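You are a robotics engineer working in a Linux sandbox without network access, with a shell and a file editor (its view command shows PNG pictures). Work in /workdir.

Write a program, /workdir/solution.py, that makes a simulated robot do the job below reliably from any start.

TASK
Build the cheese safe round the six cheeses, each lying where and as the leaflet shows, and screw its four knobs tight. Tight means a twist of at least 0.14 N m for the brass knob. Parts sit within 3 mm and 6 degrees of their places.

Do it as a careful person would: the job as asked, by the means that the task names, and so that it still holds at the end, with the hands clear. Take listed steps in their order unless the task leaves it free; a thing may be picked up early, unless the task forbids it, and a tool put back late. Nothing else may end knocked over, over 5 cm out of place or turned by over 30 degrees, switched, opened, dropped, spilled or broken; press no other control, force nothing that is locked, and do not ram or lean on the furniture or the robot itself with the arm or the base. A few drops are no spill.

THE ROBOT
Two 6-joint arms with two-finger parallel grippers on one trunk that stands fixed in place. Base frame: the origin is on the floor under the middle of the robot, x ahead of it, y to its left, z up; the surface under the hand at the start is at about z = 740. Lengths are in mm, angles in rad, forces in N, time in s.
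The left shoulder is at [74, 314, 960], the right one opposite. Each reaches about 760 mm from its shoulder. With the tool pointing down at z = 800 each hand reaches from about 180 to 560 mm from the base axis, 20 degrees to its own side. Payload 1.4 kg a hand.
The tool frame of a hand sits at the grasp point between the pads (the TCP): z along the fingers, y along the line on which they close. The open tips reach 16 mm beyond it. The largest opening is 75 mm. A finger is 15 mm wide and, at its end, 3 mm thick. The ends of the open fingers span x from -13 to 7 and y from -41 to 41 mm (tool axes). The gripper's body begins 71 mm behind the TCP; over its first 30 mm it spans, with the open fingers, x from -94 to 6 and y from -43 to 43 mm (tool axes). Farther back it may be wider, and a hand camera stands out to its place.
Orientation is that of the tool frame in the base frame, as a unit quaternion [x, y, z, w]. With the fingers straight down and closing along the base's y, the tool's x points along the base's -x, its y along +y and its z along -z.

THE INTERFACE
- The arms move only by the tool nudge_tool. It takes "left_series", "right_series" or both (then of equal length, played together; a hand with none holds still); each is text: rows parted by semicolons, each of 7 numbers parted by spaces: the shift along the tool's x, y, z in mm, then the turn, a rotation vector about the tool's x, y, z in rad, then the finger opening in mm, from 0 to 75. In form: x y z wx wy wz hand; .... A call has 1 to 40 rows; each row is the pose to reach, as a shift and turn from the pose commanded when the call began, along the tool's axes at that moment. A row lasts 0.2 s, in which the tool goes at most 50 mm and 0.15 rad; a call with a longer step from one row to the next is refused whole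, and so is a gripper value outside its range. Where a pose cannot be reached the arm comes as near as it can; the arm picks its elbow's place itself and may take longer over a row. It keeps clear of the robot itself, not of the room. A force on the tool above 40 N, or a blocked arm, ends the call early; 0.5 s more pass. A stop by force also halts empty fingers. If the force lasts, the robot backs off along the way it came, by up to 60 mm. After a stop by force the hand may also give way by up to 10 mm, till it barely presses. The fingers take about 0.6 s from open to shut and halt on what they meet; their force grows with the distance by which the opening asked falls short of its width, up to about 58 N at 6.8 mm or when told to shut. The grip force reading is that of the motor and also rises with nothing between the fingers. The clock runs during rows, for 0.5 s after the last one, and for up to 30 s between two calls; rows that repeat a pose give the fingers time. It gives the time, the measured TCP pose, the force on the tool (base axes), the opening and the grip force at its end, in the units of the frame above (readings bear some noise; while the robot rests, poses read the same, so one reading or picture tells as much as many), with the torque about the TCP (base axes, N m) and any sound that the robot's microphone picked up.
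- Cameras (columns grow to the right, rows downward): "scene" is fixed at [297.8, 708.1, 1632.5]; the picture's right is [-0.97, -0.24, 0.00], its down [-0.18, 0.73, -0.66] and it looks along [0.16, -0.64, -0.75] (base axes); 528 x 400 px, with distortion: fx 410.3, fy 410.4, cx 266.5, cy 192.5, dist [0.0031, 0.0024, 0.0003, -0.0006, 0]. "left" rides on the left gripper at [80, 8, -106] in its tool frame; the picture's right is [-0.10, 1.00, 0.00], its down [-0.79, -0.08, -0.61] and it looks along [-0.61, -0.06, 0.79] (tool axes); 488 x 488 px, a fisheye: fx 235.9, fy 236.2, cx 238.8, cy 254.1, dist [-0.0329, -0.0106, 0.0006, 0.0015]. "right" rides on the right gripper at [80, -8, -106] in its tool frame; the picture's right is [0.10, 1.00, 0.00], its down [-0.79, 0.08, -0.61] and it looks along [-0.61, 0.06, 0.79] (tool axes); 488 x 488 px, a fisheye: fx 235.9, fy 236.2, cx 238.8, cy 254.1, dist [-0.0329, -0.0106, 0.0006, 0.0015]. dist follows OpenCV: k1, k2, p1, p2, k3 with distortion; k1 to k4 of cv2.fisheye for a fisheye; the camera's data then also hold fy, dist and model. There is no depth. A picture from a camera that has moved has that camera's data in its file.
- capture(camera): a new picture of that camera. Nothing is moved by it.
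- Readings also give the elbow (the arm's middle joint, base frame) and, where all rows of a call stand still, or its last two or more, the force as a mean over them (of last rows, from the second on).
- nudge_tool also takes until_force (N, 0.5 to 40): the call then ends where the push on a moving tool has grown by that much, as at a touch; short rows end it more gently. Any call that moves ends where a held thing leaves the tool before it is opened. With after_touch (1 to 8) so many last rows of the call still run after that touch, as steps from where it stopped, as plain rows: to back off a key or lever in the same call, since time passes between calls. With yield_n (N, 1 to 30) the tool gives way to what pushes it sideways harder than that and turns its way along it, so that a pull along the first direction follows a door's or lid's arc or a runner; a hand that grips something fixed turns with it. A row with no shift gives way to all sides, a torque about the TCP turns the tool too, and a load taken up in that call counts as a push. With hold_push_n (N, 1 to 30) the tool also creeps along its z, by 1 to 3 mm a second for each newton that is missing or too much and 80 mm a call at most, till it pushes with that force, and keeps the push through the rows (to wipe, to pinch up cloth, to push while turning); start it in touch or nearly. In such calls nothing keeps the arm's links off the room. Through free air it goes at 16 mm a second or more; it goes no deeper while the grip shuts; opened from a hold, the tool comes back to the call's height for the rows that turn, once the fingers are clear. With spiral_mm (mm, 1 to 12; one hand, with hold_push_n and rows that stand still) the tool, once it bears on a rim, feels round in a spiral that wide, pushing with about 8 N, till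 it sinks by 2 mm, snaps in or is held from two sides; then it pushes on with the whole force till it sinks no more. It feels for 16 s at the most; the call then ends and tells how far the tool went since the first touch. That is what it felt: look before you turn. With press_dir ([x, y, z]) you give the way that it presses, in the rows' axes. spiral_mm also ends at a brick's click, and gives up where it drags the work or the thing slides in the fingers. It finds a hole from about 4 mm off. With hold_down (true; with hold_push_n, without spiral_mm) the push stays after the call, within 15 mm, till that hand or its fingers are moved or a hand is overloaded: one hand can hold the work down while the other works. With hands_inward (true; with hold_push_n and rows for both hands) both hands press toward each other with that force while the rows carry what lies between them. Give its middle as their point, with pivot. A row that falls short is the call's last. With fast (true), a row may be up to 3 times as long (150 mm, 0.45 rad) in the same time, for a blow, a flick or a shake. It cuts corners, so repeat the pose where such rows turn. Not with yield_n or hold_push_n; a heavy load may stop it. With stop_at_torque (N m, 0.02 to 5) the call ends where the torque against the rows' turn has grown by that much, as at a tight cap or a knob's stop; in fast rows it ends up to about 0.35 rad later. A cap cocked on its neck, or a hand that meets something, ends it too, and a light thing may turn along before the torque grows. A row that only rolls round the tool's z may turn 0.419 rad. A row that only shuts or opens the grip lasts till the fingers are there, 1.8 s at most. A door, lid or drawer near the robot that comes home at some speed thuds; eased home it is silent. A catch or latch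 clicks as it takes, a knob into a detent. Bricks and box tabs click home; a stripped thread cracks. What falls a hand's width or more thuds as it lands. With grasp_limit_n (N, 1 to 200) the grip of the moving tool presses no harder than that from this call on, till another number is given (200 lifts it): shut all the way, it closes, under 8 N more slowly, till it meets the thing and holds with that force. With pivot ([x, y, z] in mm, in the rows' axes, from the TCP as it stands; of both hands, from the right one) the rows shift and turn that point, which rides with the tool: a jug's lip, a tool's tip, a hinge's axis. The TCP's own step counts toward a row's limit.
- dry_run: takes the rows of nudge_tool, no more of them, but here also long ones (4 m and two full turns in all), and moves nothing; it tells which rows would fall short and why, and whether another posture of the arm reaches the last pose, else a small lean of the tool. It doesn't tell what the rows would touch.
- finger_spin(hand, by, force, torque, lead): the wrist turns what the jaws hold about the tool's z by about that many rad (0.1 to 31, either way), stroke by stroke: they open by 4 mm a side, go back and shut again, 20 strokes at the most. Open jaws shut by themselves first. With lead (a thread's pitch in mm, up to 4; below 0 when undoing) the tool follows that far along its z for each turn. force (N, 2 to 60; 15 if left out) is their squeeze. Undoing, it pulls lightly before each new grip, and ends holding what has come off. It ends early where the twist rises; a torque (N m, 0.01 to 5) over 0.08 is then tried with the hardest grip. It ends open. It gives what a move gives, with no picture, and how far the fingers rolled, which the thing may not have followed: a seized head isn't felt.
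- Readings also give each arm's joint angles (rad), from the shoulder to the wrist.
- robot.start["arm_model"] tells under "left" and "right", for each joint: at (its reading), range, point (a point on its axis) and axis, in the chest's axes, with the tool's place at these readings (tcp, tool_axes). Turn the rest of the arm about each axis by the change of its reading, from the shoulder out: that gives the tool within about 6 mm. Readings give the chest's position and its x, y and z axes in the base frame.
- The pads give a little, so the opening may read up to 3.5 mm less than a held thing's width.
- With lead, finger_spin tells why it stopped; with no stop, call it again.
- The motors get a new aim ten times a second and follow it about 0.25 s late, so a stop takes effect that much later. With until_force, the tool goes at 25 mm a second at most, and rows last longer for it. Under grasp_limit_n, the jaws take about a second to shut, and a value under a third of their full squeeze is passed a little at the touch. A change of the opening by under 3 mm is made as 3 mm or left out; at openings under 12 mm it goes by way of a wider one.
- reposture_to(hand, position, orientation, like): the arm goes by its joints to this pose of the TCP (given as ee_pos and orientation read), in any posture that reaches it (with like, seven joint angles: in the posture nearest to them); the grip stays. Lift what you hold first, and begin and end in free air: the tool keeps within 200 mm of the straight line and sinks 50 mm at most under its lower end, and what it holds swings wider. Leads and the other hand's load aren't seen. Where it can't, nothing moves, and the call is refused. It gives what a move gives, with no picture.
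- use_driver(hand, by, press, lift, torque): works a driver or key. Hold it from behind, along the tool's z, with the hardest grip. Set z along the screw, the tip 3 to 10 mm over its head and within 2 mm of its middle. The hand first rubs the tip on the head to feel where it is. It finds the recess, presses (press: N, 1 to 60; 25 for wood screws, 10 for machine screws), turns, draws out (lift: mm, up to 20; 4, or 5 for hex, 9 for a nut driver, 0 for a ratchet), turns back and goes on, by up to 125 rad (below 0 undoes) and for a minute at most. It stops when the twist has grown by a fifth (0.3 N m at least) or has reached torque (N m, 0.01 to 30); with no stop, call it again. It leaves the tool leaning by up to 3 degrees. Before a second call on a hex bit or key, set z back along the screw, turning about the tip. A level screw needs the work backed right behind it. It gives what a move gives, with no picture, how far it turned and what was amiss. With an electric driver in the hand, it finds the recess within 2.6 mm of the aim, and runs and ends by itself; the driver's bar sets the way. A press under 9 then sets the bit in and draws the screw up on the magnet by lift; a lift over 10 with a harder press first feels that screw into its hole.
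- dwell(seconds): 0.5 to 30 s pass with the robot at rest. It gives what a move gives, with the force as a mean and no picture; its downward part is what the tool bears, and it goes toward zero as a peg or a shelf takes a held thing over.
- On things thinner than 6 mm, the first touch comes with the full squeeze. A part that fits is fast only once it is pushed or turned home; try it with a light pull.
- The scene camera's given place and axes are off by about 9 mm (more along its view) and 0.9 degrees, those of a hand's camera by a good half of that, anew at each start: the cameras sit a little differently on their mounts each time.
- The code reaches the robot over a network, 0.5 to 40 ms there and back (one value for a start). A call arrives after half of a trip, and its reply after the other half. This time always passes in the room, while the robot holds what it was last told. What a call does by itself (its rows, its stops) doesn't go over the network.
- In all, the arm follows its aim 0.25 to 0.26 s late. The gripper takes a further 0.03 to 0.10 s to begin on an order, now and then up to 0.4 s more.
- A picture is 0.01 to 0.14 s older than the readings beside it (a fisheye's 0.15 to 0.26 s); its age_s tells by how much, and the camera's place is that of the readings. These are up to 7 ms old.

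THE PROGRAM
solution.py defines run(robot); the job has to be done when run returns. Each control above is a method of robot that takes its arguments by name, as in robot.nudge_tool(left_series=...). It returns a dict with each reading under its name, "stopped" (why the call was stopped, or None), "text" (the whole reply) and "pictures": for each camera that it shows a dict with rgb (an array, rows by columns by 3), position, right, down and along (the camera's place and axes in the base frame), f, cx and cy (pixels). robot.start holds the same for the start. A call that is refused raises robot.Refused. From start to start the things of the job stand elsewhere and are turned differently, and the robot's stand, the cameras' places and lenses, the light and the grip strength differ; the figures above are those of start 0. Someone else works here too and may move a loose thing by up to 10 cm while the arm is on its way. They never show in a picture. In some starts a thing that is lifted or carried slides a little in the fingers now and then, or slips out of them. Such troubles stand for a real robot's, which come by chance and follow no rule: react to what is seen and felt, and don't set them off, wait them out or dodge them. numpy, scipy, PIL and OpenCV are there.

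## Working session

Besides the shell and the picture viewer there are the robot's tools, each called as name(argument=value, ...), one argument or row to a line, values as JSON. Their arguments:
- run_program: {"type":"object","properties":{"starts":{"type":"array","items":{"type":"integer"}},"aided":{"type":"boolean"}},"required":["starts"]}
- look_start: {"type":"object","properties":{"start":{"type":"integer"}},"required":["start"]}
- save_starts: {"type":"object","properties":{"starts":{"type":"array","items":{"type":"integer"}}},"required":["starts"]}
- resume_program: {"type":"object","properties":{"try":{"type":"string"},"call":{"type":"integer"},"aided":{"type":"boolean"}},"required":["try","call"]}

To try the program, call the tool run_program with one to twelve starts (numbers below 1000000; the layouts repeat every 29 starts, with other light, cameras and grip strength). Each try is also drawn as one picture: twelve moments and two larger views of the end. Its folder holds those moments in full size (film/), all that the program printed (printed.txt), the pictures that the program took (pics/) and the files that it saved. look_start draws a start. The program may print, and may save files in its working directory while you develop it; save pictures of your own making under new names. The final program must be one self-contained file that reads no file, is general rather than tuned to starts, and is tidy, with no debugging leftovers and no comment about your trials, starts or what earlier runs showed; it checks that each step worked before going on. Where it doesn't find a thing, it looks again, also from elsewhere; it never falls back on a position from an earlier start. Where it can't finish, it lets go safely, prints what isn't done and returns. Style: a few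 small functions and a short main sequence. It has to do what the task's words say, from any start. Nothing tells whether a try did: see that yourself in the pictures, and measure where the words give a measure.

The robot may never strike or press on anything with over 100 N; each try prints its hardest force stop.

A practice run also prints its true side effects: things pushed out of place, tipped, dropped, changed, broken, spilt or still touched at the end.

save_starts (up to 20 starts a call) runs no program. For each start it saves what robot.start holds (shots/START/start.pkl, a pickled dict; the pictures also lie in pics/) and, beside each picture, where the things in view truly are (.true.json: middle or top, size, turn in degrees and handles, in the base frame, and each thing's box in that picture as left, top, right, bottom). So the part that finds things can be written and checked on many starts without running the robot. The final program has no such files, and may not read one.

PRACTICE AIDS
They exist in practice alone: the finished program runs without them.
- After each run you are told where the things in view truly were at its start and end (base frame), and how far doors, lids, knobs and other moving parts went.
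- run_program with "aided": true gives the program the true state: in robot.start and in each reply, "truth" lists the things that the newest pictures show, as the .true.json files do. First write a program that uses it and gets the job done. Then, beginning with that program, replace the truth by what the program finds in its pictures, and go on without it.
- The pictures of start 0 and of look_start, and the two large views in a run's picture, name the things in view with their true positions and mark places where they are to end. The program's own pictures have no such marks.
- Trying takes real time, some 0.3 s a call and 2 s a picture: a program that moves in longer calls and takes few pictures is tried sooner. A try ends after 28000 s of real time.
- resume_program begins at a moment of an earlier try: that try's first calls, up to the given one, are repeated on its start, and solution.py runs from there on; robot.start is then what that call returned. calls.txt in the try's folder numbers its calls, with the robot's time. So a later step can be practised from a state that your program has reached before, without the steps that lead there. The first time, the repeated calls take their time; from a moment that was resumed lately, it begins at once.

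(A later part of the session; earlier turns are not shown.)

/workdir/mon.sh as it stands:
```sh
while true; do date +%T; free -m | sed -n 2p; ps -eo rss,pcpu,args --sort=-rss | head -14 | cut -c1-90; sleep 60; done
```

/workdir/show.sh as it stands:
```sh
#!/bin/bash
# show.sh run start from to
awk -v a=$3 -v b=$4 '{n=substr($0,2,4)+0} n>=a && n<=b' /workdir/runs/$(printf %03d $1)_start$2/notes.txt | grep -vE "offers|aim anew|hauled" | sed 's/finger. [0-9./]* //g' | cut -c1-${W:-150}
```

```bash
cd /workdir; pkill -f mon.sh; sed -n 49,64p tmp/mon.txt; grep Mem tmp/mon.txt | awk '{print $3}' | sort -n | tail -1; for d in runs/043_*; do echo "== $d $(grep 'real time' $d/notes.txt | cut -c14-)"; grep -E "EXP [Ns]|TROUBLE|Error|MISSING \[.+\]" $d/notes.txt | cut -c1-90 | uniq -f3 -c | head -12; done
```

```text
10:58:47
Mem:            3984        2202        1631          13         380        1782
  RSS %CPU COMMAND
22708  0.3 /process_api --firecracker-init --addr 0.0.0.0:2024 --max-ws-buffer-size 32768 
2332
== runs/043_start1 real time 1652.35 cpu 287.1 MB 247
      3 [  44   108] TROUBLE something is in the way of the left hand
      1 [  70   162] TROUBLE the post is not where it should be
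      2 [ 150   375] TROUBLE something is in the way of the left hand
      1 [ 164   395] TROUBLE the long is not where it should be
      2 [ 181   449] TROUBLE something is in the way of the left hand
      1 [ 193   480] TROUBLE something is in the way of the right hand
      2 [ 201   492] TROUBLE the long is not where it should be
      1 [ 221   555] EXP NOT DONE long a step failed time and again
      1 [ 248   632] TROUBLE the knob is not where it should be
      1 [ 292   748] TROUBLE the square is not where it should be
      7 [ 304   787] TROUBLE no free path for the left arm
      1 [ 310   837] EXP NOT DONE knob a step failed time and again
== runs/043_start11 real time 1688.19 cpu 296.26 MB 245
      1 [ 132   393] TROUBLE the square is not where it should be
      2 [ 151   456] TROUBLE the short is not where it should be
      1 [ 189   592] TROUBLE something is in the way of the left hand
      1 [ 196   614] TROUBLE something is in the way of the right hand
      1 [ 205   637] TROUBLE the short is not where it should be
      2 [ 221   694] TROUBLE something is in the way of the left hand
      1 [ 226   710] EXP NOT DONE short a step failed time and again
      1 [ 230   726] TROUBLE the yellow is not where it should be
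      1 [ 261   834] EXP NOT DONE pyramid the yellow is nowhere to be seen
      1 [ 284   899] EXP skip yellow
== runs/043_start12 real time 1361.42 cpu 209.64 MB 246
      2 [  42   111] TROUBLE something is in the way of the left hand
      2 [  62   150] TROUBLE the post is not where it should be
      1 [ 183   504] TROUBLE stopped in row 15 (left hand): the held thing left the tool; the comm
== runs/043_start14 real time 1624.24 cpu 302.53 MB 292
      1 [  27    51] MISSING ['log', 'knob']
      1 [  42   116] EXP NOT DONE post the log is nowhere to be seen
      2 [  87   274] TROUBLE the long is not where it should be
== runs/043_start15 real time 2263.32 cpu 435.31 MB 278
      1 [  74   245] TROUBLE the post has slid too far in the fingers
      1 [  79   260] TROUBLE something is in the way of the right hand
      2 [ 166   518] TROUBLE the long is not where it should be
      1 [ 204   668] TROUBLE the knob is not where it should be
      1 [ 223   726] TROUBLE the long is not where it should be
      1 [ 241   796] TROUBLE something is in the way of the right hand
      3 [ 249   815] TROUBLE the long is not where it should be
      1 [ 291   971] EXP NOT DONE long a step failed time and again
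== runs/043_start2 real time 2351.15 cpu 470.63 MB 297
      8 [ 170   568] TROUBLE the short is not where it should be
      1 [ 311  1053] EXP NOT DONE short a step failed time and again
== runs/043_start4 real time 1683.09 cpu 288.64 MB 246
      1 [ 137   445] EXP NOT DONE long the long is nowhere to be seen
      1 [ 142   469] TROUBLE a pose was out of reach
== runs/043_start7 real time 1021.16 cpu 191.86 MB 245
      1 [ 155   440] TROUBLE the log has slid too far in the fingers
      7 [ 157   443] TROUBLE there is no place to set down the log
      1 [ 164   464] EXP NOT DONE log a step failed time and again
== runs/043_start8 real time 1465.65 cpu 289.35 MB 245
      8 [  49   137] TROUBLE the post is out of reach
      1 [  49   137] EXP NOT DONE post a step failed time and again
      1 [ 119   417] EXP NOT DONE long the long is nowhere to be seen
== runs/043_start9 real time 1353.67 cpu 219.2 MB 247
      1 [ 257   638] TROUBLE the log has slid too far in the fingers
      7 [ 258   640] TROUBLE there is no place to set down the log
      1 [ 264   655] EXP NOT DONE log a step failed time and again
```

```bash
cd /workdir && W=175 ./show.sh 43 1 27 100 | grep -vE "CHECKPOINT|moved" | head -48
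```

```text
[  27    49] MISSING []
[  27    49] PICK post 1.59 left tilt 19.66 w 26.0 [442.1 140.3] 0.37 -> [433.9  11.2 793.4   0.4  -0.1 112. ] 0.45 19.65
[  29    84]   see left 0.72: post 0.75/80 post rack 0.57/55 post 0.76/99 post 0.65/153 post 0.54/71  
[  33    90]   at grasp [ 1.7 -0.8 -0.6  0.3 -0.1 -0.1] lag [-0.44  0.83  0.15]
[  34    91]   grip 25.6 40.3 [ 0.06 -0.15  0.31]
[  37    95]   see left 0.50: post 0.52/104  
[  37    95]   in hand [-1.47 -0.32  0.82  0.12 -1.32  0.93] lag [0.43 0.25 0.16] 25.6 40.2
[  40   100] EXP DROP post [433.9  11.2 793.4   0.4  -0.1 112. ]
[  41   101] PUT DOWN post [300. -88. 755.   0.   0.  90.]
[  43   105]   see left 0.26: post 0.35/129 WIDE5 0.15 
[  44   108] TROUBLE something is in the way of the left hand
[  46   111] PUT DOWN post [ 363.   38.  755.   -0.   -0. -150.]
[  48   120]   see left 0.44: post 0.53/133 WIDE6 0.21 
[  48   120]   glance square 0.26 68
[  49   123] TROUBLE something is in the way of the left hand
[  51   126] PUT DOWN post [ 300. -130.  755.    0.    0.   90.]
[  53   136]   see left 0.29: post 0.38/136 WIDE6 0.28 
[  53   136]   glance pyramid 0.21 33
[  57   142] TROUBLE something is in the way of the left hand
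[  59   144] PUT DOWN post [ 300. -130.  755.    0.    0.   60.]
[  61   150]   see left 0.22: post 0.22/104  
[  61   150]   glance pyramid 0.25 67
[  66   157]   over [-1.5 -0.5  2.8 -0.1  0.6 -0.2]
[  67   158]   down [-3.1 -0.7  1.7 -0.2  0.7 -0.2] lag [ 2.9   2.35 -4.61] tool [  2.8  -0.4  88.9 154.3  -0.8 -89.4]
[  70   162]   see left 0.16: post 0.17/128  
[  70   162] TROUBLE the post is not where it should be
[  75   178] SEARCH post [ 299. -133.  740.]  [331.6 -62.6 752.9  88.  -21.7 -21.7] 89.97
[  81   206] SEARCH post [ 304. -114.  753.] close [331.3 -62.9 752.5  47.8 -80.3  48.9] 89.68
[  81   206] PICK post 5.2 right tilt 35.0 w 26 [331.3 -62.9] 89.68 -> [ 300. -130.  755.   -0.   -0.  -90.] 0.26 -54.68
[  83   228]   see right 0.75: post 0.77/130  
[  84   230]   at grasp [ 0.1  0.1 -0.6  0.  -0.  -0.1] lag [-0.1   0.08  0.71]
[  85   232]   grip 25.6 40.3 [-0.09  0.09  0.51]
[  88   235]   see right 0.63: post 0.65/132  
[  88   235]   in hand [-0.31  0.07  1.73 -0.47  0.21  0.1 ] lag [0.79 1.47 0.62] 25.6 40.2
[  91   247]   see right 0.60: post 0.61/132  
[  91   247]   glance square 0.38 94
[  94   251]   over [ 0.3  0.3  2.4  0.2 -0.2 -0. ]
[  95   252]   down [ 1.2 -0.2 -1.1  0.2 -0.  -0.1] lag [0.21 0.67 0.84] tool [   8.9   -0.3   80.8    0.3 -125.5    0.6]
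[  98   256]   see right 0.69: post 0.71/130  
[  98   256]   left at [ 0.7 -0.2  0.   0.   0.   0.2]
[  98   256] EXP OK post
[  98   256] RACK 65.0 15.77 [  1. -35.  20.] l -89 6
```

```bash
cd /workdir && for s in 1 2 4 7 8 9 11 12 14 15; do echo "== $s"; grep -E "(SEARCH|PICK|DROP|DOWN) (long|short)|TROUBLE the (long|short)" runs/043_start$s/notes.txt | sed -n 2,9p | sed 's/  */ /g' | cut -c1-135; done
```

```text
== 1
[ 134 318] EXP DROP long [547.3 104. 813.3 -0.1 0.3 -66.6]
[ 139 327] SEARCH long [549. 103. 740.] [550.7 115.7 765.8 79.6 -48.8 -47.9] 89.77
[ 145 351] SEARCH long [503. 91. 766.] close [551. 116.6 766. 79.5 -48.8 -47.9] 89.69
[ 145 351] PICK long 20.54 left tilt -0.0 w 13 [551. 116.6] 89.69 -> [573. 416. 740. 0. 0. 60.] 0.26 -0.0
[ 151 376] PICK long 24.58 left tilt 0.0 w 13 [551. 117.2] 90.38 -> [573. 416. 740. 0. 0. 60.] 0.26 -0.0
[ 157 385] PICK long 28.61 left tilt 0.0 w 13 [550.7 117.2] 90.31 -> [573. 416. 740. 0. 0. 60.] 0.26 -0.0
[ 164 395] TROUBLE the long is not where it should be
[ 170 404] SEARCH long [551. 118. 740.] [552.4 118.8 766. 79.2 -49.1 -48.5] 89.48
== 2
[ 116 331] EXP DROP short [438.3 15.4 867.4 -0.4 0.4 -74.2]
[ 122 346] SEARCH short [439. 16. 740.] [129.5 38.5 747.2 41.8 45. 87.4] 55.01
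[ 130 386] SEARCH short [174. 42. 778.] close
[ 134 406] SEARCH short [453. 125. 760.] [185.2 25.3 741.7 19.7 19.9 88.8] 25.21
[ 140 430] SEARCH short [208. 25. 791.] close
[ 145 457] SEARCH short [ 480. -100. 740.] [163.8 -38.2 738.5 42.6 33.3 82.3] 49.13
[ 151 486] SEARCH short [204. -44. 774.] close
[ 156 511] SEARCH short [480. 150. 740.] [440.7 79.7 764. 84.2 37. 36.8] 89.89
== 4
[ 84 223] EXP DROP long [473.1 107.8 878.7 -0.4 0.6 -82.2]
[ 89 232] SEARCH long [476. 110. 760.] [156.3 76.3 728.9 41.9 30.3 74.8] 47.79
[ 96 262] SEARCH long [195. 67. 765.] close
[ 100 283] SEARCH long [501. 209. 760.] 
[ 104 301] SEARCH long [480. 150. 740.] [502.9 206.6 741.6 -15.6 14.1 -92.2] 18.81
[ 110 325] SEARCH long [520. 207. 793.] close
[ 115 347] SEARCH long [ 480. -100. 740.] [498.3 212.3 747. -0.6 0.8 -93.7] 0.91
[ 122 377] SEARCH long [499. 212. 801.] close
== 7
[ 65 174] EXP DROP short [505.4 25.6 850.7 -0.4 -0.4 -96.9]
[ 70 183] SEARCH short [506. 26. 740.] [632.6 159.3 745.2 -13.3 10.2 -65.2] 15.87
[ 76 203] SEARCH short [647. 164. 797.] close
[ 80 218] SEARCH short [640. 160. 760.] 
[ 84 232] SEARCH short [480. 150. 740.] [644.6 157.2 745.7 -5.4 5.4 -70.9] 7.17
[ 90 251] SEARCH short [651. 158. 799.] close
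[ 95 271] SEARCH short [ 480. -100. 740.] [513.8 23. 733.1 6.6 3.4 -95. ] 6.63
[ 102 301] SEARCH short [512. 17. 787.] close [498.7 -41.1 739.9 -0.1 -0.1 83.6] 0.16
== 8
[ 61 191] EXP DROP long [ 506.4 149. 852.3 -0.4 0.5 -120.9]
[ 67 205] SEARCH long [507. 147. 760.] [ 520.3 192.4 746.4 -1. -3.4 -119.8] 2.95
[ 73 228] SEARCH long [520. 195. 800.] close
[ 77 245] SEARCH long [520. 187. 760.] [ 526.9 185.2 740.8 12.9 1.8 -105.7] 11.23
[ 83 268] SEARCH long [519. 178. 794.] close
[ 87 284] SEARCH long [480. 150. 740.] [316.2 57.1 748.3 42.1 -41.9 -83.3] 53.74
[ 93 309] SEARCH long [273. 57. 780.] close
[ 98 333] SEARCH long [ 480. -100. 740.] [ 504. 142.6 760. 0.1 -0.3 -123.6] 0.24
== 9
[ 173 425] EXP DROP long [527.3 61.4 855.6 -0.2 0.3 -78.2]
[ 178 434] SEARCH long [528. 60. 740.] [524.7 63.9 737.2 11.7 -9.6 -81.7] 13.82
[ 184 458] SEARCH long [512. 62. 790.] close [525.4 67.5 736.4 13. -8.8 -81.8] 14.37
[ 184 458] PICK long 8.53 left tilt 14.53 w 8 [525.4 67.5] 14.37 -> [468. 311. 740. 0. 0. 30.] 0.26 16.75
== 11
[ 119 338] EXP DROP short [ 433.9 -2.4 788.5 0.6 -0.4 -105.5]
[ 124 347] SEARCH short [435. -1. 740.] [441.5 9.1 759.5 72.5 -66.1 -90.3] 85.03
[ 130 372] SEARCH short [389. 18. 764.] close [443. 10. 760.2 72.8 -66. -90.4] 85.14
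[ 130 372] PICK short 16.93 left tilt 0.0 w 13 [443. 10.] 85.14 -> [ 321. -214. 740. 0. 0. -30.] 0.26 -0.0
[ 143 429] PICK short 16.93 left tilt 0.0 w 13 [442.4 10.6] 84.9 -> [ 321. -214. 740. 0. 0. -30.] 0.26 -0.0
[ 151 456] TROUBLE the short is not where it should be
[ 157 467] SEARCH short [442. 10. 740.] [439.1 8. 759.6 72. -67.1 -90.5] 85.15
[ 163 492] SEARCH short [386. 18. 764.] close [438.6 7.9 760.2 72.4 -66.9 -90.6] 85.25
== 12
[ 118 336] EXP DROP short [526.7 191.2 803.7 -0.1 0.4 -71.8]
[ 123 344] SEARCH short [525. 191. 760.] [534.3 199. 755.5 -3.2 8.4 -68.4] 8.44
[ 129 368] SEARCH short [542. 197. 809.] close [529.1 196.6 758.3 -7.8 10.9 -70.3] 12.58
[ 129 368] PICK short 7.78 left tilt 43.79 w 8 [529.1 196.6] 12.58 -> [405. 122. 740. 0. 0. 30.] 0.26 49.23
== 14
[ 54 139] EXP DROP long [476.1 201.1 872.5 -0.3 0.4 -73.7]
[ 59 147] SEARCH long [477. 202. 760.] 
[ 63 164] SEARCH long [481. 238. 760.] 
[ 67 180] SEARCH long [480. 150. 740.] [689.9 317.7 743.2 41.1 -45.4 -87.5] 54.81
[ 73 201] SEARCH long [646. 322. 774.] close
[ 78 226] SEARCH long [ 480. -100. 740.] [480.5 190.6 759.9 0. 0.1 -71. ] 0.08
[ 85 254] SEARCH long [480. 191. 814.] close [531.6 247.9 744. 89.6 9.9 9.9] 89.98
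[ 85 254] PICK long 21.82 left tilt 15.0 w 13 [531.6 247.9] 89.98 -> [ 468. -193. 740. 0. 0. 0.] 0.26 -0.0
== 15
[ 135 404] EXP DROP long [455. -23.2 865.7 -0.4 0.3 -66.1]
[ 141 418] SEARCH long [455. -23. 764.] [614.2 142.7 741.9 -10.2 8.1 -66.3] 12.31
[ 148 444] SEARCH long [625. 146. 795.] close
[ 152 459] SEARCH long [612. 142. 760.] [554.3 18.3 760.8 69.2 -55.4 -44.7] 85.75
[ 159 489] SEARCH long [505. -3. 765.] close [555.5 19.8 759.6 68.7 -55.3 -44.8] 85.3
[ 159 489] PICK long 18.52 right tilt 0.0 w 13 [555.5 19.8] 85.3 -> [ 405. -676. 740. 0. 0. 0.] 0.26 -0.0
[ 166 518] TROUBLE the long is not where it should be
[ 173 536] SEARCH long [553. 20. 740.] [555.6 21.4 758.6 68.8 -55.9 -45.9] 85.56
```

```bash
cd /workdir && ls && wc -l src/*.py && cat src/a_math.py src/b_shapes.py
```

```text
ba.py
boot.py
build.sh
det.py
dev.py
dev0.py
dims.py
ed.py
ev.py
fake.py
fake2.py
fit2.py
fit3.py
fit4.py
fit5.py
fitarm.py
go.sh
insp.py
kin.py
lay.py
mon.sh
moved.py
ms.py
old
pics
rep.sh
rp.py
runs
shots
show.sh
solution.py
src
start0
study.py
study2.py
sv.py
sv2.py
tmp
tools.py
z.py
   154 src/a_math.py
   198 src/b_shapes.py
   349 src/c_belief.py
   238 src/d_find.py
   155 src/e_motion.py
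   224 src/f_plan.py
   524 src/g_job.py
   550 src/h_main.py
    17 src/x2.py
    32 src/x3.py
    71 src/x_log.py
  2512 total
"""Builds the cheese safe with two arms, guided by the hand cameras.

Every part has a model. Its edges are fitted to each picture in one filter, which also learns the errors of the
arms and the camera mounts. Grasps and paths are planned on these models. Lengths are in mm, angles in rad.
"""
import itertools
from collections import Counter, namedtuple

import cv2
import numpy as np
from scipy.spatial import ConvexHull
from scipy.spatial.transform import Rotation

EX, EY, EZ = np.eye(3)
DEG = np.pi / 180
TABLE = 740.0


# ---------------------------------------------------------------- poses

def unit(v):
    return v / (np.linalg.norm(v, axis=-1, keepdims=True) + 1e-12)


def rot(v):
    return cv2.Rodrigues(np.asarray(v, float))[0]


def rotvec(R):
    return Rotation.from_matrix(R).as_rotvec()


def pose(p=(0, 0, 0), R=None):
    T = np.eye(4)
    T[:3, 3] = p
    if R is not None:
        T[:3, :3] = R
    return T


def flat(x, y, z, yaw=0.0):
    return pose((x, y, z), rot(yaw * EZ))


def twist(x):
    return pose(x[:3], rot(x[3:]))


def inv(T):
    return pose(-T[:3, :3].T @ T[:3, 3], T[:3, :3].T)


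def apply(T, P):
    return np.asarray(P, float) @ T[:3, :3].T + T[:3, 3]


def placed(cloud, poses):
    return cloud @ np.swapaxes(poses[..., :3, :3], -1, -2) + poses[..., None, :3, 3]


def shifted(T, by):
    T = T.copy()
    T[..., :3, 3] += by
    return T


def yaw_of(T):
    return np.arctan2(T[1, 0], T[0, 0])


def gap(A, B):
    """The distance and the angle between two poses."""
    return np.linalg.norm(A[:3, 3] - B[:3, 3]), np.arccos(np.clip((np.sum(A[:3, :3] * B[:3, :3]) - 1) / 2, -1, 1))


def between(A, B, part):
    return pose(A[:3, 3] + (B[:3, 3] - A[:3, 3]) * part, rot(rotvec(B[:3, :3] @ A[:3, :3].T) * part) @ A[:3, :3])


def in_parts(function, poses):
    """Applies a function to many poses a few at a time, to spare memory."""
    return np.concatenate([function(part) for part in np.array_split(poses, len(poses) // 60 + 1)])


# ---------------------------------------------------------------- arm kinematics

SIDE = {"left": 1.0, "right": -1.0}
Q_LOW = np.array([-2.583, -1.536, 0.035, -1.536, 0.035, -2.059])
Q_HIGH = np.array([3.019, 2.059, 3.054, 1.536, 3.107, 2.059])
UPPER, FORE, FORE_BEND = 264.0, np.hypot(245.0, 60.0), np.arctan2(60.0, 245.0)
DOWN = np.diag([-1.0, 1.0, -1.0])
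STIFFNESS = np.array([230, 200, 220, 19, 12, 10])  # of the joints, in N m / rad


def chain(side, q):
    """Joint points, joint axes and tool pose for six joint angles."""
    links = (((60, 300 * side, 960), -side * EZ, q[0]), ((20, 0, 0), EY, q[1]), ((0, 0, 264), EY, q[2] - np.pi / 2),
             ((245, 0, 60), EY, q[3] - np.pi / 2), ((0, 0, -74), side * EX, q[4] - np.pi / 2),
             ((0, 0, 0), side * EZ, q[5]))
    p, R, points, axes = np.zeros(3), np.eye(3), [], []
    for step, axis, angle in links:
        p = p + R @ step
        points.append(p)
        axes.append(R @ axis)
        R = R @ rot(axis * angle)
    return np.array(points), np.array(axes), pose(p + R @ (-44.0, 0, -166.3), R @ DOWN)


def fk(side, q):
    return chain(side, q)[2]


def ik(side, T):
    """Joint angles (elbow up) for one or many tool poses; the arm is straight for those beyond its reach."""
    x, y, z = (T[..., :3, i] for i in range(3))
    wrist = T[..., :3, 3] - 44.0 * x - 166.3 * z - (60, 300 * side, 960)
    turn = np.arctan2(wrist[..., 1], wrist[..., 0])
    ahead, across = (np.stack([np.cos(a), np.sin(a), 0 * a], -1) for a in (turn, turn + np.pi / 2))
    swing = np.arcsin(np.clip(np.sum(across * z, -1), -1, 1))
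    pitch = np.arctan2(-np.sum(ahead * z, -1), -z[..., 2])
    roll = np.arctan2(-np.sum(across * x, -1), np.sum(across * y, -1))
    out, up = np.sum(ahead * wrist, -1) - 20 + 74 * np.sin(pitch), wrist[..., 2] + 74 * np.cos(pitch)
    bend = np.arccos(np.clip((out ** 2 + up ** 2 - UPPER ** 2 - FORE ** 2) / (2 * UPPER * FORE), -1, 1))
    shoulder = np.arctan2(out, up) - np.arctan2(FORE * np.sin(bend), UPPER + FORE * np.cos(bend))
    elbow = bend + FORE_BEND
    return np.stack([-side * turn, shoulder, elbow, pitch - shoulder - elbow + np.pi, side * swing + np.pi / 2,
                     side * roll], -1)


def leeway(q):
    """How far joint angles lie inside their limits; 100 mm short of full stretch counts as 1 rad."""
    spare = (UPPER + FORE) * (1 - np.cos(np.maximum(q[..., 2] - FORE_BEND, 0) / 2))
    return np.minimum(np.minimum(q - Q_LOW, Q_HIGH - q).min(-1), spare / 100)


def motions(points, axes, T):
    """How the tool shifts and turns with each joint."""
    return np.hstack([np.cross(axes, T[:3, 3] - points), axes]).T


def gravity(points, axes, T):
    """The torque of the arm's own weight at each joint (N m)."""
    centres = np.array([(points[1] + points[2]) / 2, (points[2] + points[3]) / 2, (points[3] + points[4]) / 2,
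                        *apply(T, [(-44, 0, -150), (-40, 0, -90)])])
    lever = (centres[None] - points[:, None]) * np.triu(np.ones((6, 6)))[:, 1:, None]
    moment = np.array([1.24, 0.85, 0.46, 0.35, 0.6]) @ lever * 9.81e-3
    return moment[:, 0] * axes[:, 1] - moment[:, 1] * axes[:, 0]


def tool_frame(yaw, tilt=0.0, lean=0.0):
    """Fingers down with the camera behind them as seen along `yaw`, the tips swung ahead and to the left."""
    return rot(yaw * EZ) @ rot(-tilt * EY) @ rot(lean * EX) @ DOWN


# ---------------------------------------------------------------- shapes

# The tone of a top face (log brightness, log red over blue, greenness), then how much each of these varies.
PAINTS = {
    "table": (4.75, -0.25, 0.02, 0.45, 0.12, 0.04), "marble": (5.33, 0.1, 0.02, 0.3, 0.11, 0.04),
    "mat": (5.15, 0.68, 0.21, 0.3, 0.2, 0.07), "hole": (3.9, 0.35, 0.05, 0.6, 0.4, 0.1),
    "pine": (4.85, 0.8, 0.11, 0.42, 0.25, 0.06), "teak": (4.3, 1.2, 0.03, 0.42, 0.33, 0.12),
    "brass": (4.4, 1.2, 0.33, 0.7, 0.4, 0.15), "white": (5.45, 0.13, 0.03, 0.3, 0.13, 0.04),
    "yellow": (5.0, 1.2, 0.39, 0.35, 0.28, 0.08), "orange": (5.05, 1.05, 0.2, 0.35, 0.28, 0.07),
    "grey": (5.15, 0.09, 0.01, 0.3, 0.11, 0.04), "black": (3.6, 0.2, 0.02, 0.55, 0.25, 0.07),
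    "vague": (4.7, 0.2, 0.04, 0.6, 0.5, 0.1)}
PAINT = {name: i for i, name in enumerate(PAINTS)}
TONES = np.array(list(PAINTS.values()))


def rect(a, b, x=0.0, y=0.0):
    return np.array([(-a, -b), (a, -b), (a, b), (-a, b)]) + (x, y)


def disc(r, x=0.0, y=0.0, n=20):
    a = np.arange(n) * 2 * np.pi / n
    return np.column_stack([np.cos(a), np.sin(a)]) * r * (1 + 3.3 / n ** 2) + (x, y)


def rounded(a, r):
    arcs = [k * np.pi / 2 + np.linspace(np.pi, 1.5 * np.pi, 4) for k in range(4)]
    return np.vstack([c + r * np.column_stack([np.cos(t), np.sin(t)]) for c, t in zip(rect(a - r, a - r), arcs)])


class Solid:
    """A body lofted through counter-clockwise outlines at rising heights; one outline alone makes a marking."""

    def __init__(self, paint, *levels, at=np.eye(4)):
        self.paint = PAINT[paint]
        self.rings = apply(at, [np.column_stack([outline, np.full(len(outline), z)]) for z, outline in levels])
        self.up = at[:3, 2]
        corners = self.rings.reshape(-1, 3)
        hull = ConvexHull(corners if len(levels) > 1 else np.vstack([corners, corners - 0.1 * self.up]))
        self.planes = hull.equations[np.unique(hull.equations.round(3) + 0.0, axis=0, return_index=True)[1]]
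        self.centre = (corners.min(0) + corners.max(0)) / 2
        self.radius = np.linalg.norm(corners - self.centre, axis=1).max()

    def edges(self):
        """Start, end, and the normals of the faces on the left and on the right of each edge."""
        ring, after = self.rings, np.roll(self.rings, -1, 1)
        walls = unit(np.cross(after[1:] - ring[:-1], ring[1:] - after[:-1]))
        cap = np.broadcast_to(self.up, ring[:1].shape)
        faces = np.concatenate([-cap, walls, cap])
        around = np.stack([ring, after, faces[1:], faces[:-1]], 2).reshape(-1, 4, 3)
        upward = np.stack([ring[:-1], ring[1:], np.roll(walls, 1, 1), walls], 2).reshape(-1, 4, 3)
        edges = np.concatenate([around, upward])
        return edges[np.sum(np.cross(edges[:, 2], edges[:, 3]) * (edges[:, 1] - edges[:, 0]), 1) > -1e-6]

    def distance(self, P):
        return (P @ self.planes[:, :3].T + self.planes[:, 3]).max(-1)

    def hit(self, origin, rays):
        """How far each ray goes till it meets the body's hull, and the normal there."""
        along = rays @ self.planes[:, :3].T + 1e-12
        t = -(self.planes[:, :3] @ origin + self.planes[:, 3]) / along
        entry = np.where(along < 0, t, -np.inf)
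        near = entry.max(1)
        met = (near > 0) & (near < np.where(along > 0, t, np.inf).min(1))
        return np.where(met, near, np.inf), self.planes[entry.argmax(1), :3]


def prism(paint, outline, low, high):
    return Solid(paint, (low, outline), (high, outline))


class Shape:
    """Solids with points spread along their edges."""

    def __init__(self, solids, step=4.0, sharp=0.8):
        self.solids, rows = solids, []
        for k, solid in enumerate(solids):
            for a, b, left, right in solid.edges():
                length = np.linalg.norm(b - a)
                n = max(int(length / step), int(length > 1.4))
                rows += [(*(a + (b - a) * (i + 0.5) / n), *unit(b - a), *left, *right, k) for i in range(n)]
        rows = np.array(rows)
        for k, solid in enumerate(solids):
            aside = 0.4 * (rows[:, 6:9] - rows[:, 9:12])
            seam = np.minimum(solid.distance(rows[:, :3] + aside), solid.distance(rows[:, :3] - aside)) < 0
            same = [j != k and solids[j].paint == solid.paint for j in rows[:, 12].astype(int)]
            rows = rows[~(seam & same)]
        self.points, self.along, self.left, self.right = (rows[:, i:i + 3] for i in (0, 3, 6, 9))
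        self.solid, self.crease = rows[:, 12].astype(int), np.sum(self.left * self.right, 1) < sharp
        self.paint = np.array([s.paint for s in solids])[self.solid]
        self.low, self.high = self.points.min(0), self.points.max(0)
        self.middle, self.box = (self.low + self.high) / 2, np.array([*itertools.product(*zip(self.low, self.high))])
        cloud = np.vstack([s.rings.reshape(-1, 3) for s in solids] + [self.points])
        self.cloud = cloud[np.unique(cloud // 5, axis=0, return_index=True)[1]]

    def distance(self, P):
        return np.min([s.distance(P) for s in self.solids if len(s.rings) > 1], 0)


CORNERS = rect(100.0, 75.0)
BASE_TOP, SHELF_TOP, RACK_TOP, POST_RACK_TOP = 24, 56, 20, 22
POST_HEIGHT, TENON, STUD, PANEL_HEIGHT, ROOF_THICK = 110, 15, 22, 108, 10
POST_SLOTS, PANEL_SLOTS = (-75, -25, 25, 75), (-57, -19, 19, 57)


def base_shape():
    return Shape([prism("marble", rect(120, 95), 0, BASE_TOP)]
                 + [Solid("hole", (BASE_TOP + 0.1, rect(8.8, 8.8, *corner))) for corner in CORNERS]
                 + [Solid("mat", (BASE_TOP + 0.2, disc(24.9, x, n=28))) for x in (-52.3, 0, 52.3)], 5)


def post_shape(a=13, groove=4.9, floor=6.8):
    blocks = ((-a, -a, floor, floor), (floor, -a, a, -groove), (-a, floor, -groove, a), (groove, groove, a, a))
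    return Shape([prism("teak", [(x, y), (X, y), (X, Y), (x, Y)], 0, POST_HEIGHT) for x, y, X, Y in blocks]
                 + [prism("teak", rect(7.5, 7.5), -TENON, 0),
                    prism("brass", disc(2.9, n=10), POST_HEIGHT, POST_HEIGHT + STUD)], 3.5)


def panel_shape(half, bar=13, stile=14):
    return Shape([prism("pine", rect(stile / 2, 4, s * (half - stile / 2)), 0, PANEL_HEIGHT) for s in (-1, 1)]
                 + [prism("pine", rect(half - stile, 4), z, z + bar) for z in (0, PANEL_HEIGHT - bar)]
                 + [prism("vague", rect(half - stile, 0.3), bar, PANEL_HEIGHT - bar)], 5)


def shelf_shape(under=SHELF_TOP - 11.6):
    return Shape([prism("pine", rect(85, 6.75, 0, y), under, SHELF_TOP) for y in np.linspace(-53.25, 53.25, 4)]
                 + [prism("pine", rect(4.75, 60, x), under, SHELF_TOP) for x in (-80.25, 80.25)]
                 + [prism("pine", rect(5, 5, *corner), 0, under) for corner in rect(80, 55)], 5)


def roof_shape():
    return Shape([prism("teak", rect(116, 91), 0, ROOF_THICK),
                  Solid("pine", (ROOF_THICK, disc(11.8)), (34.4, disc(11.8)), (37, disc(9.2)))]
                 + [Solid("hole", (ROOF_THICK + 0.1, disc(4.5, *corner, n=12))) for corner in CORNERS], 5)


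def drum(paint, r, height, foot=3.0):
    return Solid(paint, (0, disc(r - foot)), (foot, disc(r)), (height - 4, disc(r)), (height, disc(r - 4)))


def knob_shape():
    return Shape([drum("brass", 11, 22, 0.5), Solid("hole", (0.1, disc(3.3, n=10)), at=pose(R=DOWN))], 3)


def square_shape():
    face, side = rounded(20, 3.5), rounded(23, 6.5)
    return Shape([Solid("orange", (0, face), (3, side), (21.3, side), (24.3, face))], 3)


def pyramid_shape():
    foot = rounded(23.1, 6.1)
    return Shape([Solid("grey", (0, foot), (11.4, foot), (37.3, rounded(12, 3.1)))], 3, 0.94)


def heart_shape():
    t = -np.arange(32) * np.pi / 16
    y = 13 * np.cos(t) - 5 * np.cos(2 * t) - 2 * np.cos(3 * t) - np.cos(4 * t)
    return Shape([prism("white", np.column_stack([24.8 * np.sin(t) ** 3, 1.556 * (y + 2.54)]), 0, 24)], 3)


def log_shape():
    face, side = (np.clip(disc(r, 0, 13, 14), (-99, 0), (99, 13 + r)) for r in (13.3, 16))
    return Shape([Solid("grey", (-36, face), (-33.3, side), (33.3, side), (36, face), at=pose(R=rot(np.pi / 2 * EX)))], 3)


def rack_shape(half, top, holes, step):
    return Shape([prism("pine", rect(*half), 0, top)] + [Solid("hole", (top + 0.1, hole)) for hole in holes], step)


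def finger_shape(side):
    def level(z, near, thick):
        far, pad = -6.9 - 0.84 * (16 - z), 0.15 + 0.03 * (16 - z)
        outline = np.array([(far, pad), (near, pad), (near, thick), (far, thick)]) * (1, side)
        return z, outline[::side]
    tip, knuckle, root = level(16, 6, 2.8), level(-11.4, 6.25, 7.55), level(-40, 6.45, 19.2)
    return Shape([Solid("black", knuckle, tip), Solid("black", root, knuckle),
                  Solid("vague", level(-69, 7, 25), level(-52, 7, 25), level(-39, 6.45, 18.7))], 2.0)


def palm_shape():
    """The gripper's body, the wrist, and the camera on its bracket."""
    return Shape([prism("vague", rect(51, 45, -44), -90, -63), prism("vague", disc(32, -44, n=10), -280, -90),
                  prism("vague", rect(15, 17, 89), -140, -122), prism("vague", rect(8, 15, 80), -122, -104),
                  prism("vague", rect(47, 5, 35), -140, -120)]
                 + [Solid("vague", (-62.5, rect(51, y, -44))) for y in (10, 28)], 6)


SHAPES = {
    "base": base_shape(), "post": post_shape(), "short": panel_shape(67), "long": panel_shape(92),
    "shelf": shelf_shape(), "roof": roof_shape(), "knob": knob_shape(),
    "white": Shape([drum("white", 23, 34)], 3), "yellow": Shape([drum("yellow", 23, 26)], 3),
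    "square": square_shape(), "pyramid": pyramid_shape(), "heart": heart_shape(), "log": log_shape(),
    "post rack": rack_shape((100, 28), POST_RACK_TOP, [rect(8.8, 8.8, x) for x in POST_SLOTS], 5),
    "panel rack": rack_shape((102.5, 76), RACK_TOP, [rect(94.6, 5, 0, y) for y in PANEL_SLOTS], 6),
    "finger+": finger_shape(1), "finger-": finger_shape(-1), "palm": palm_shape()}
CHEESES = ("pyramid", "white", "yellow", "heart", "log", "square")
SMALL = CHEESES + ("knob",)
PANELS = ("short", "long")
SLABS = ("base", "shelf", "roof", "post rack", "panel rack")  # things on whose flat tops others can come to lie
```

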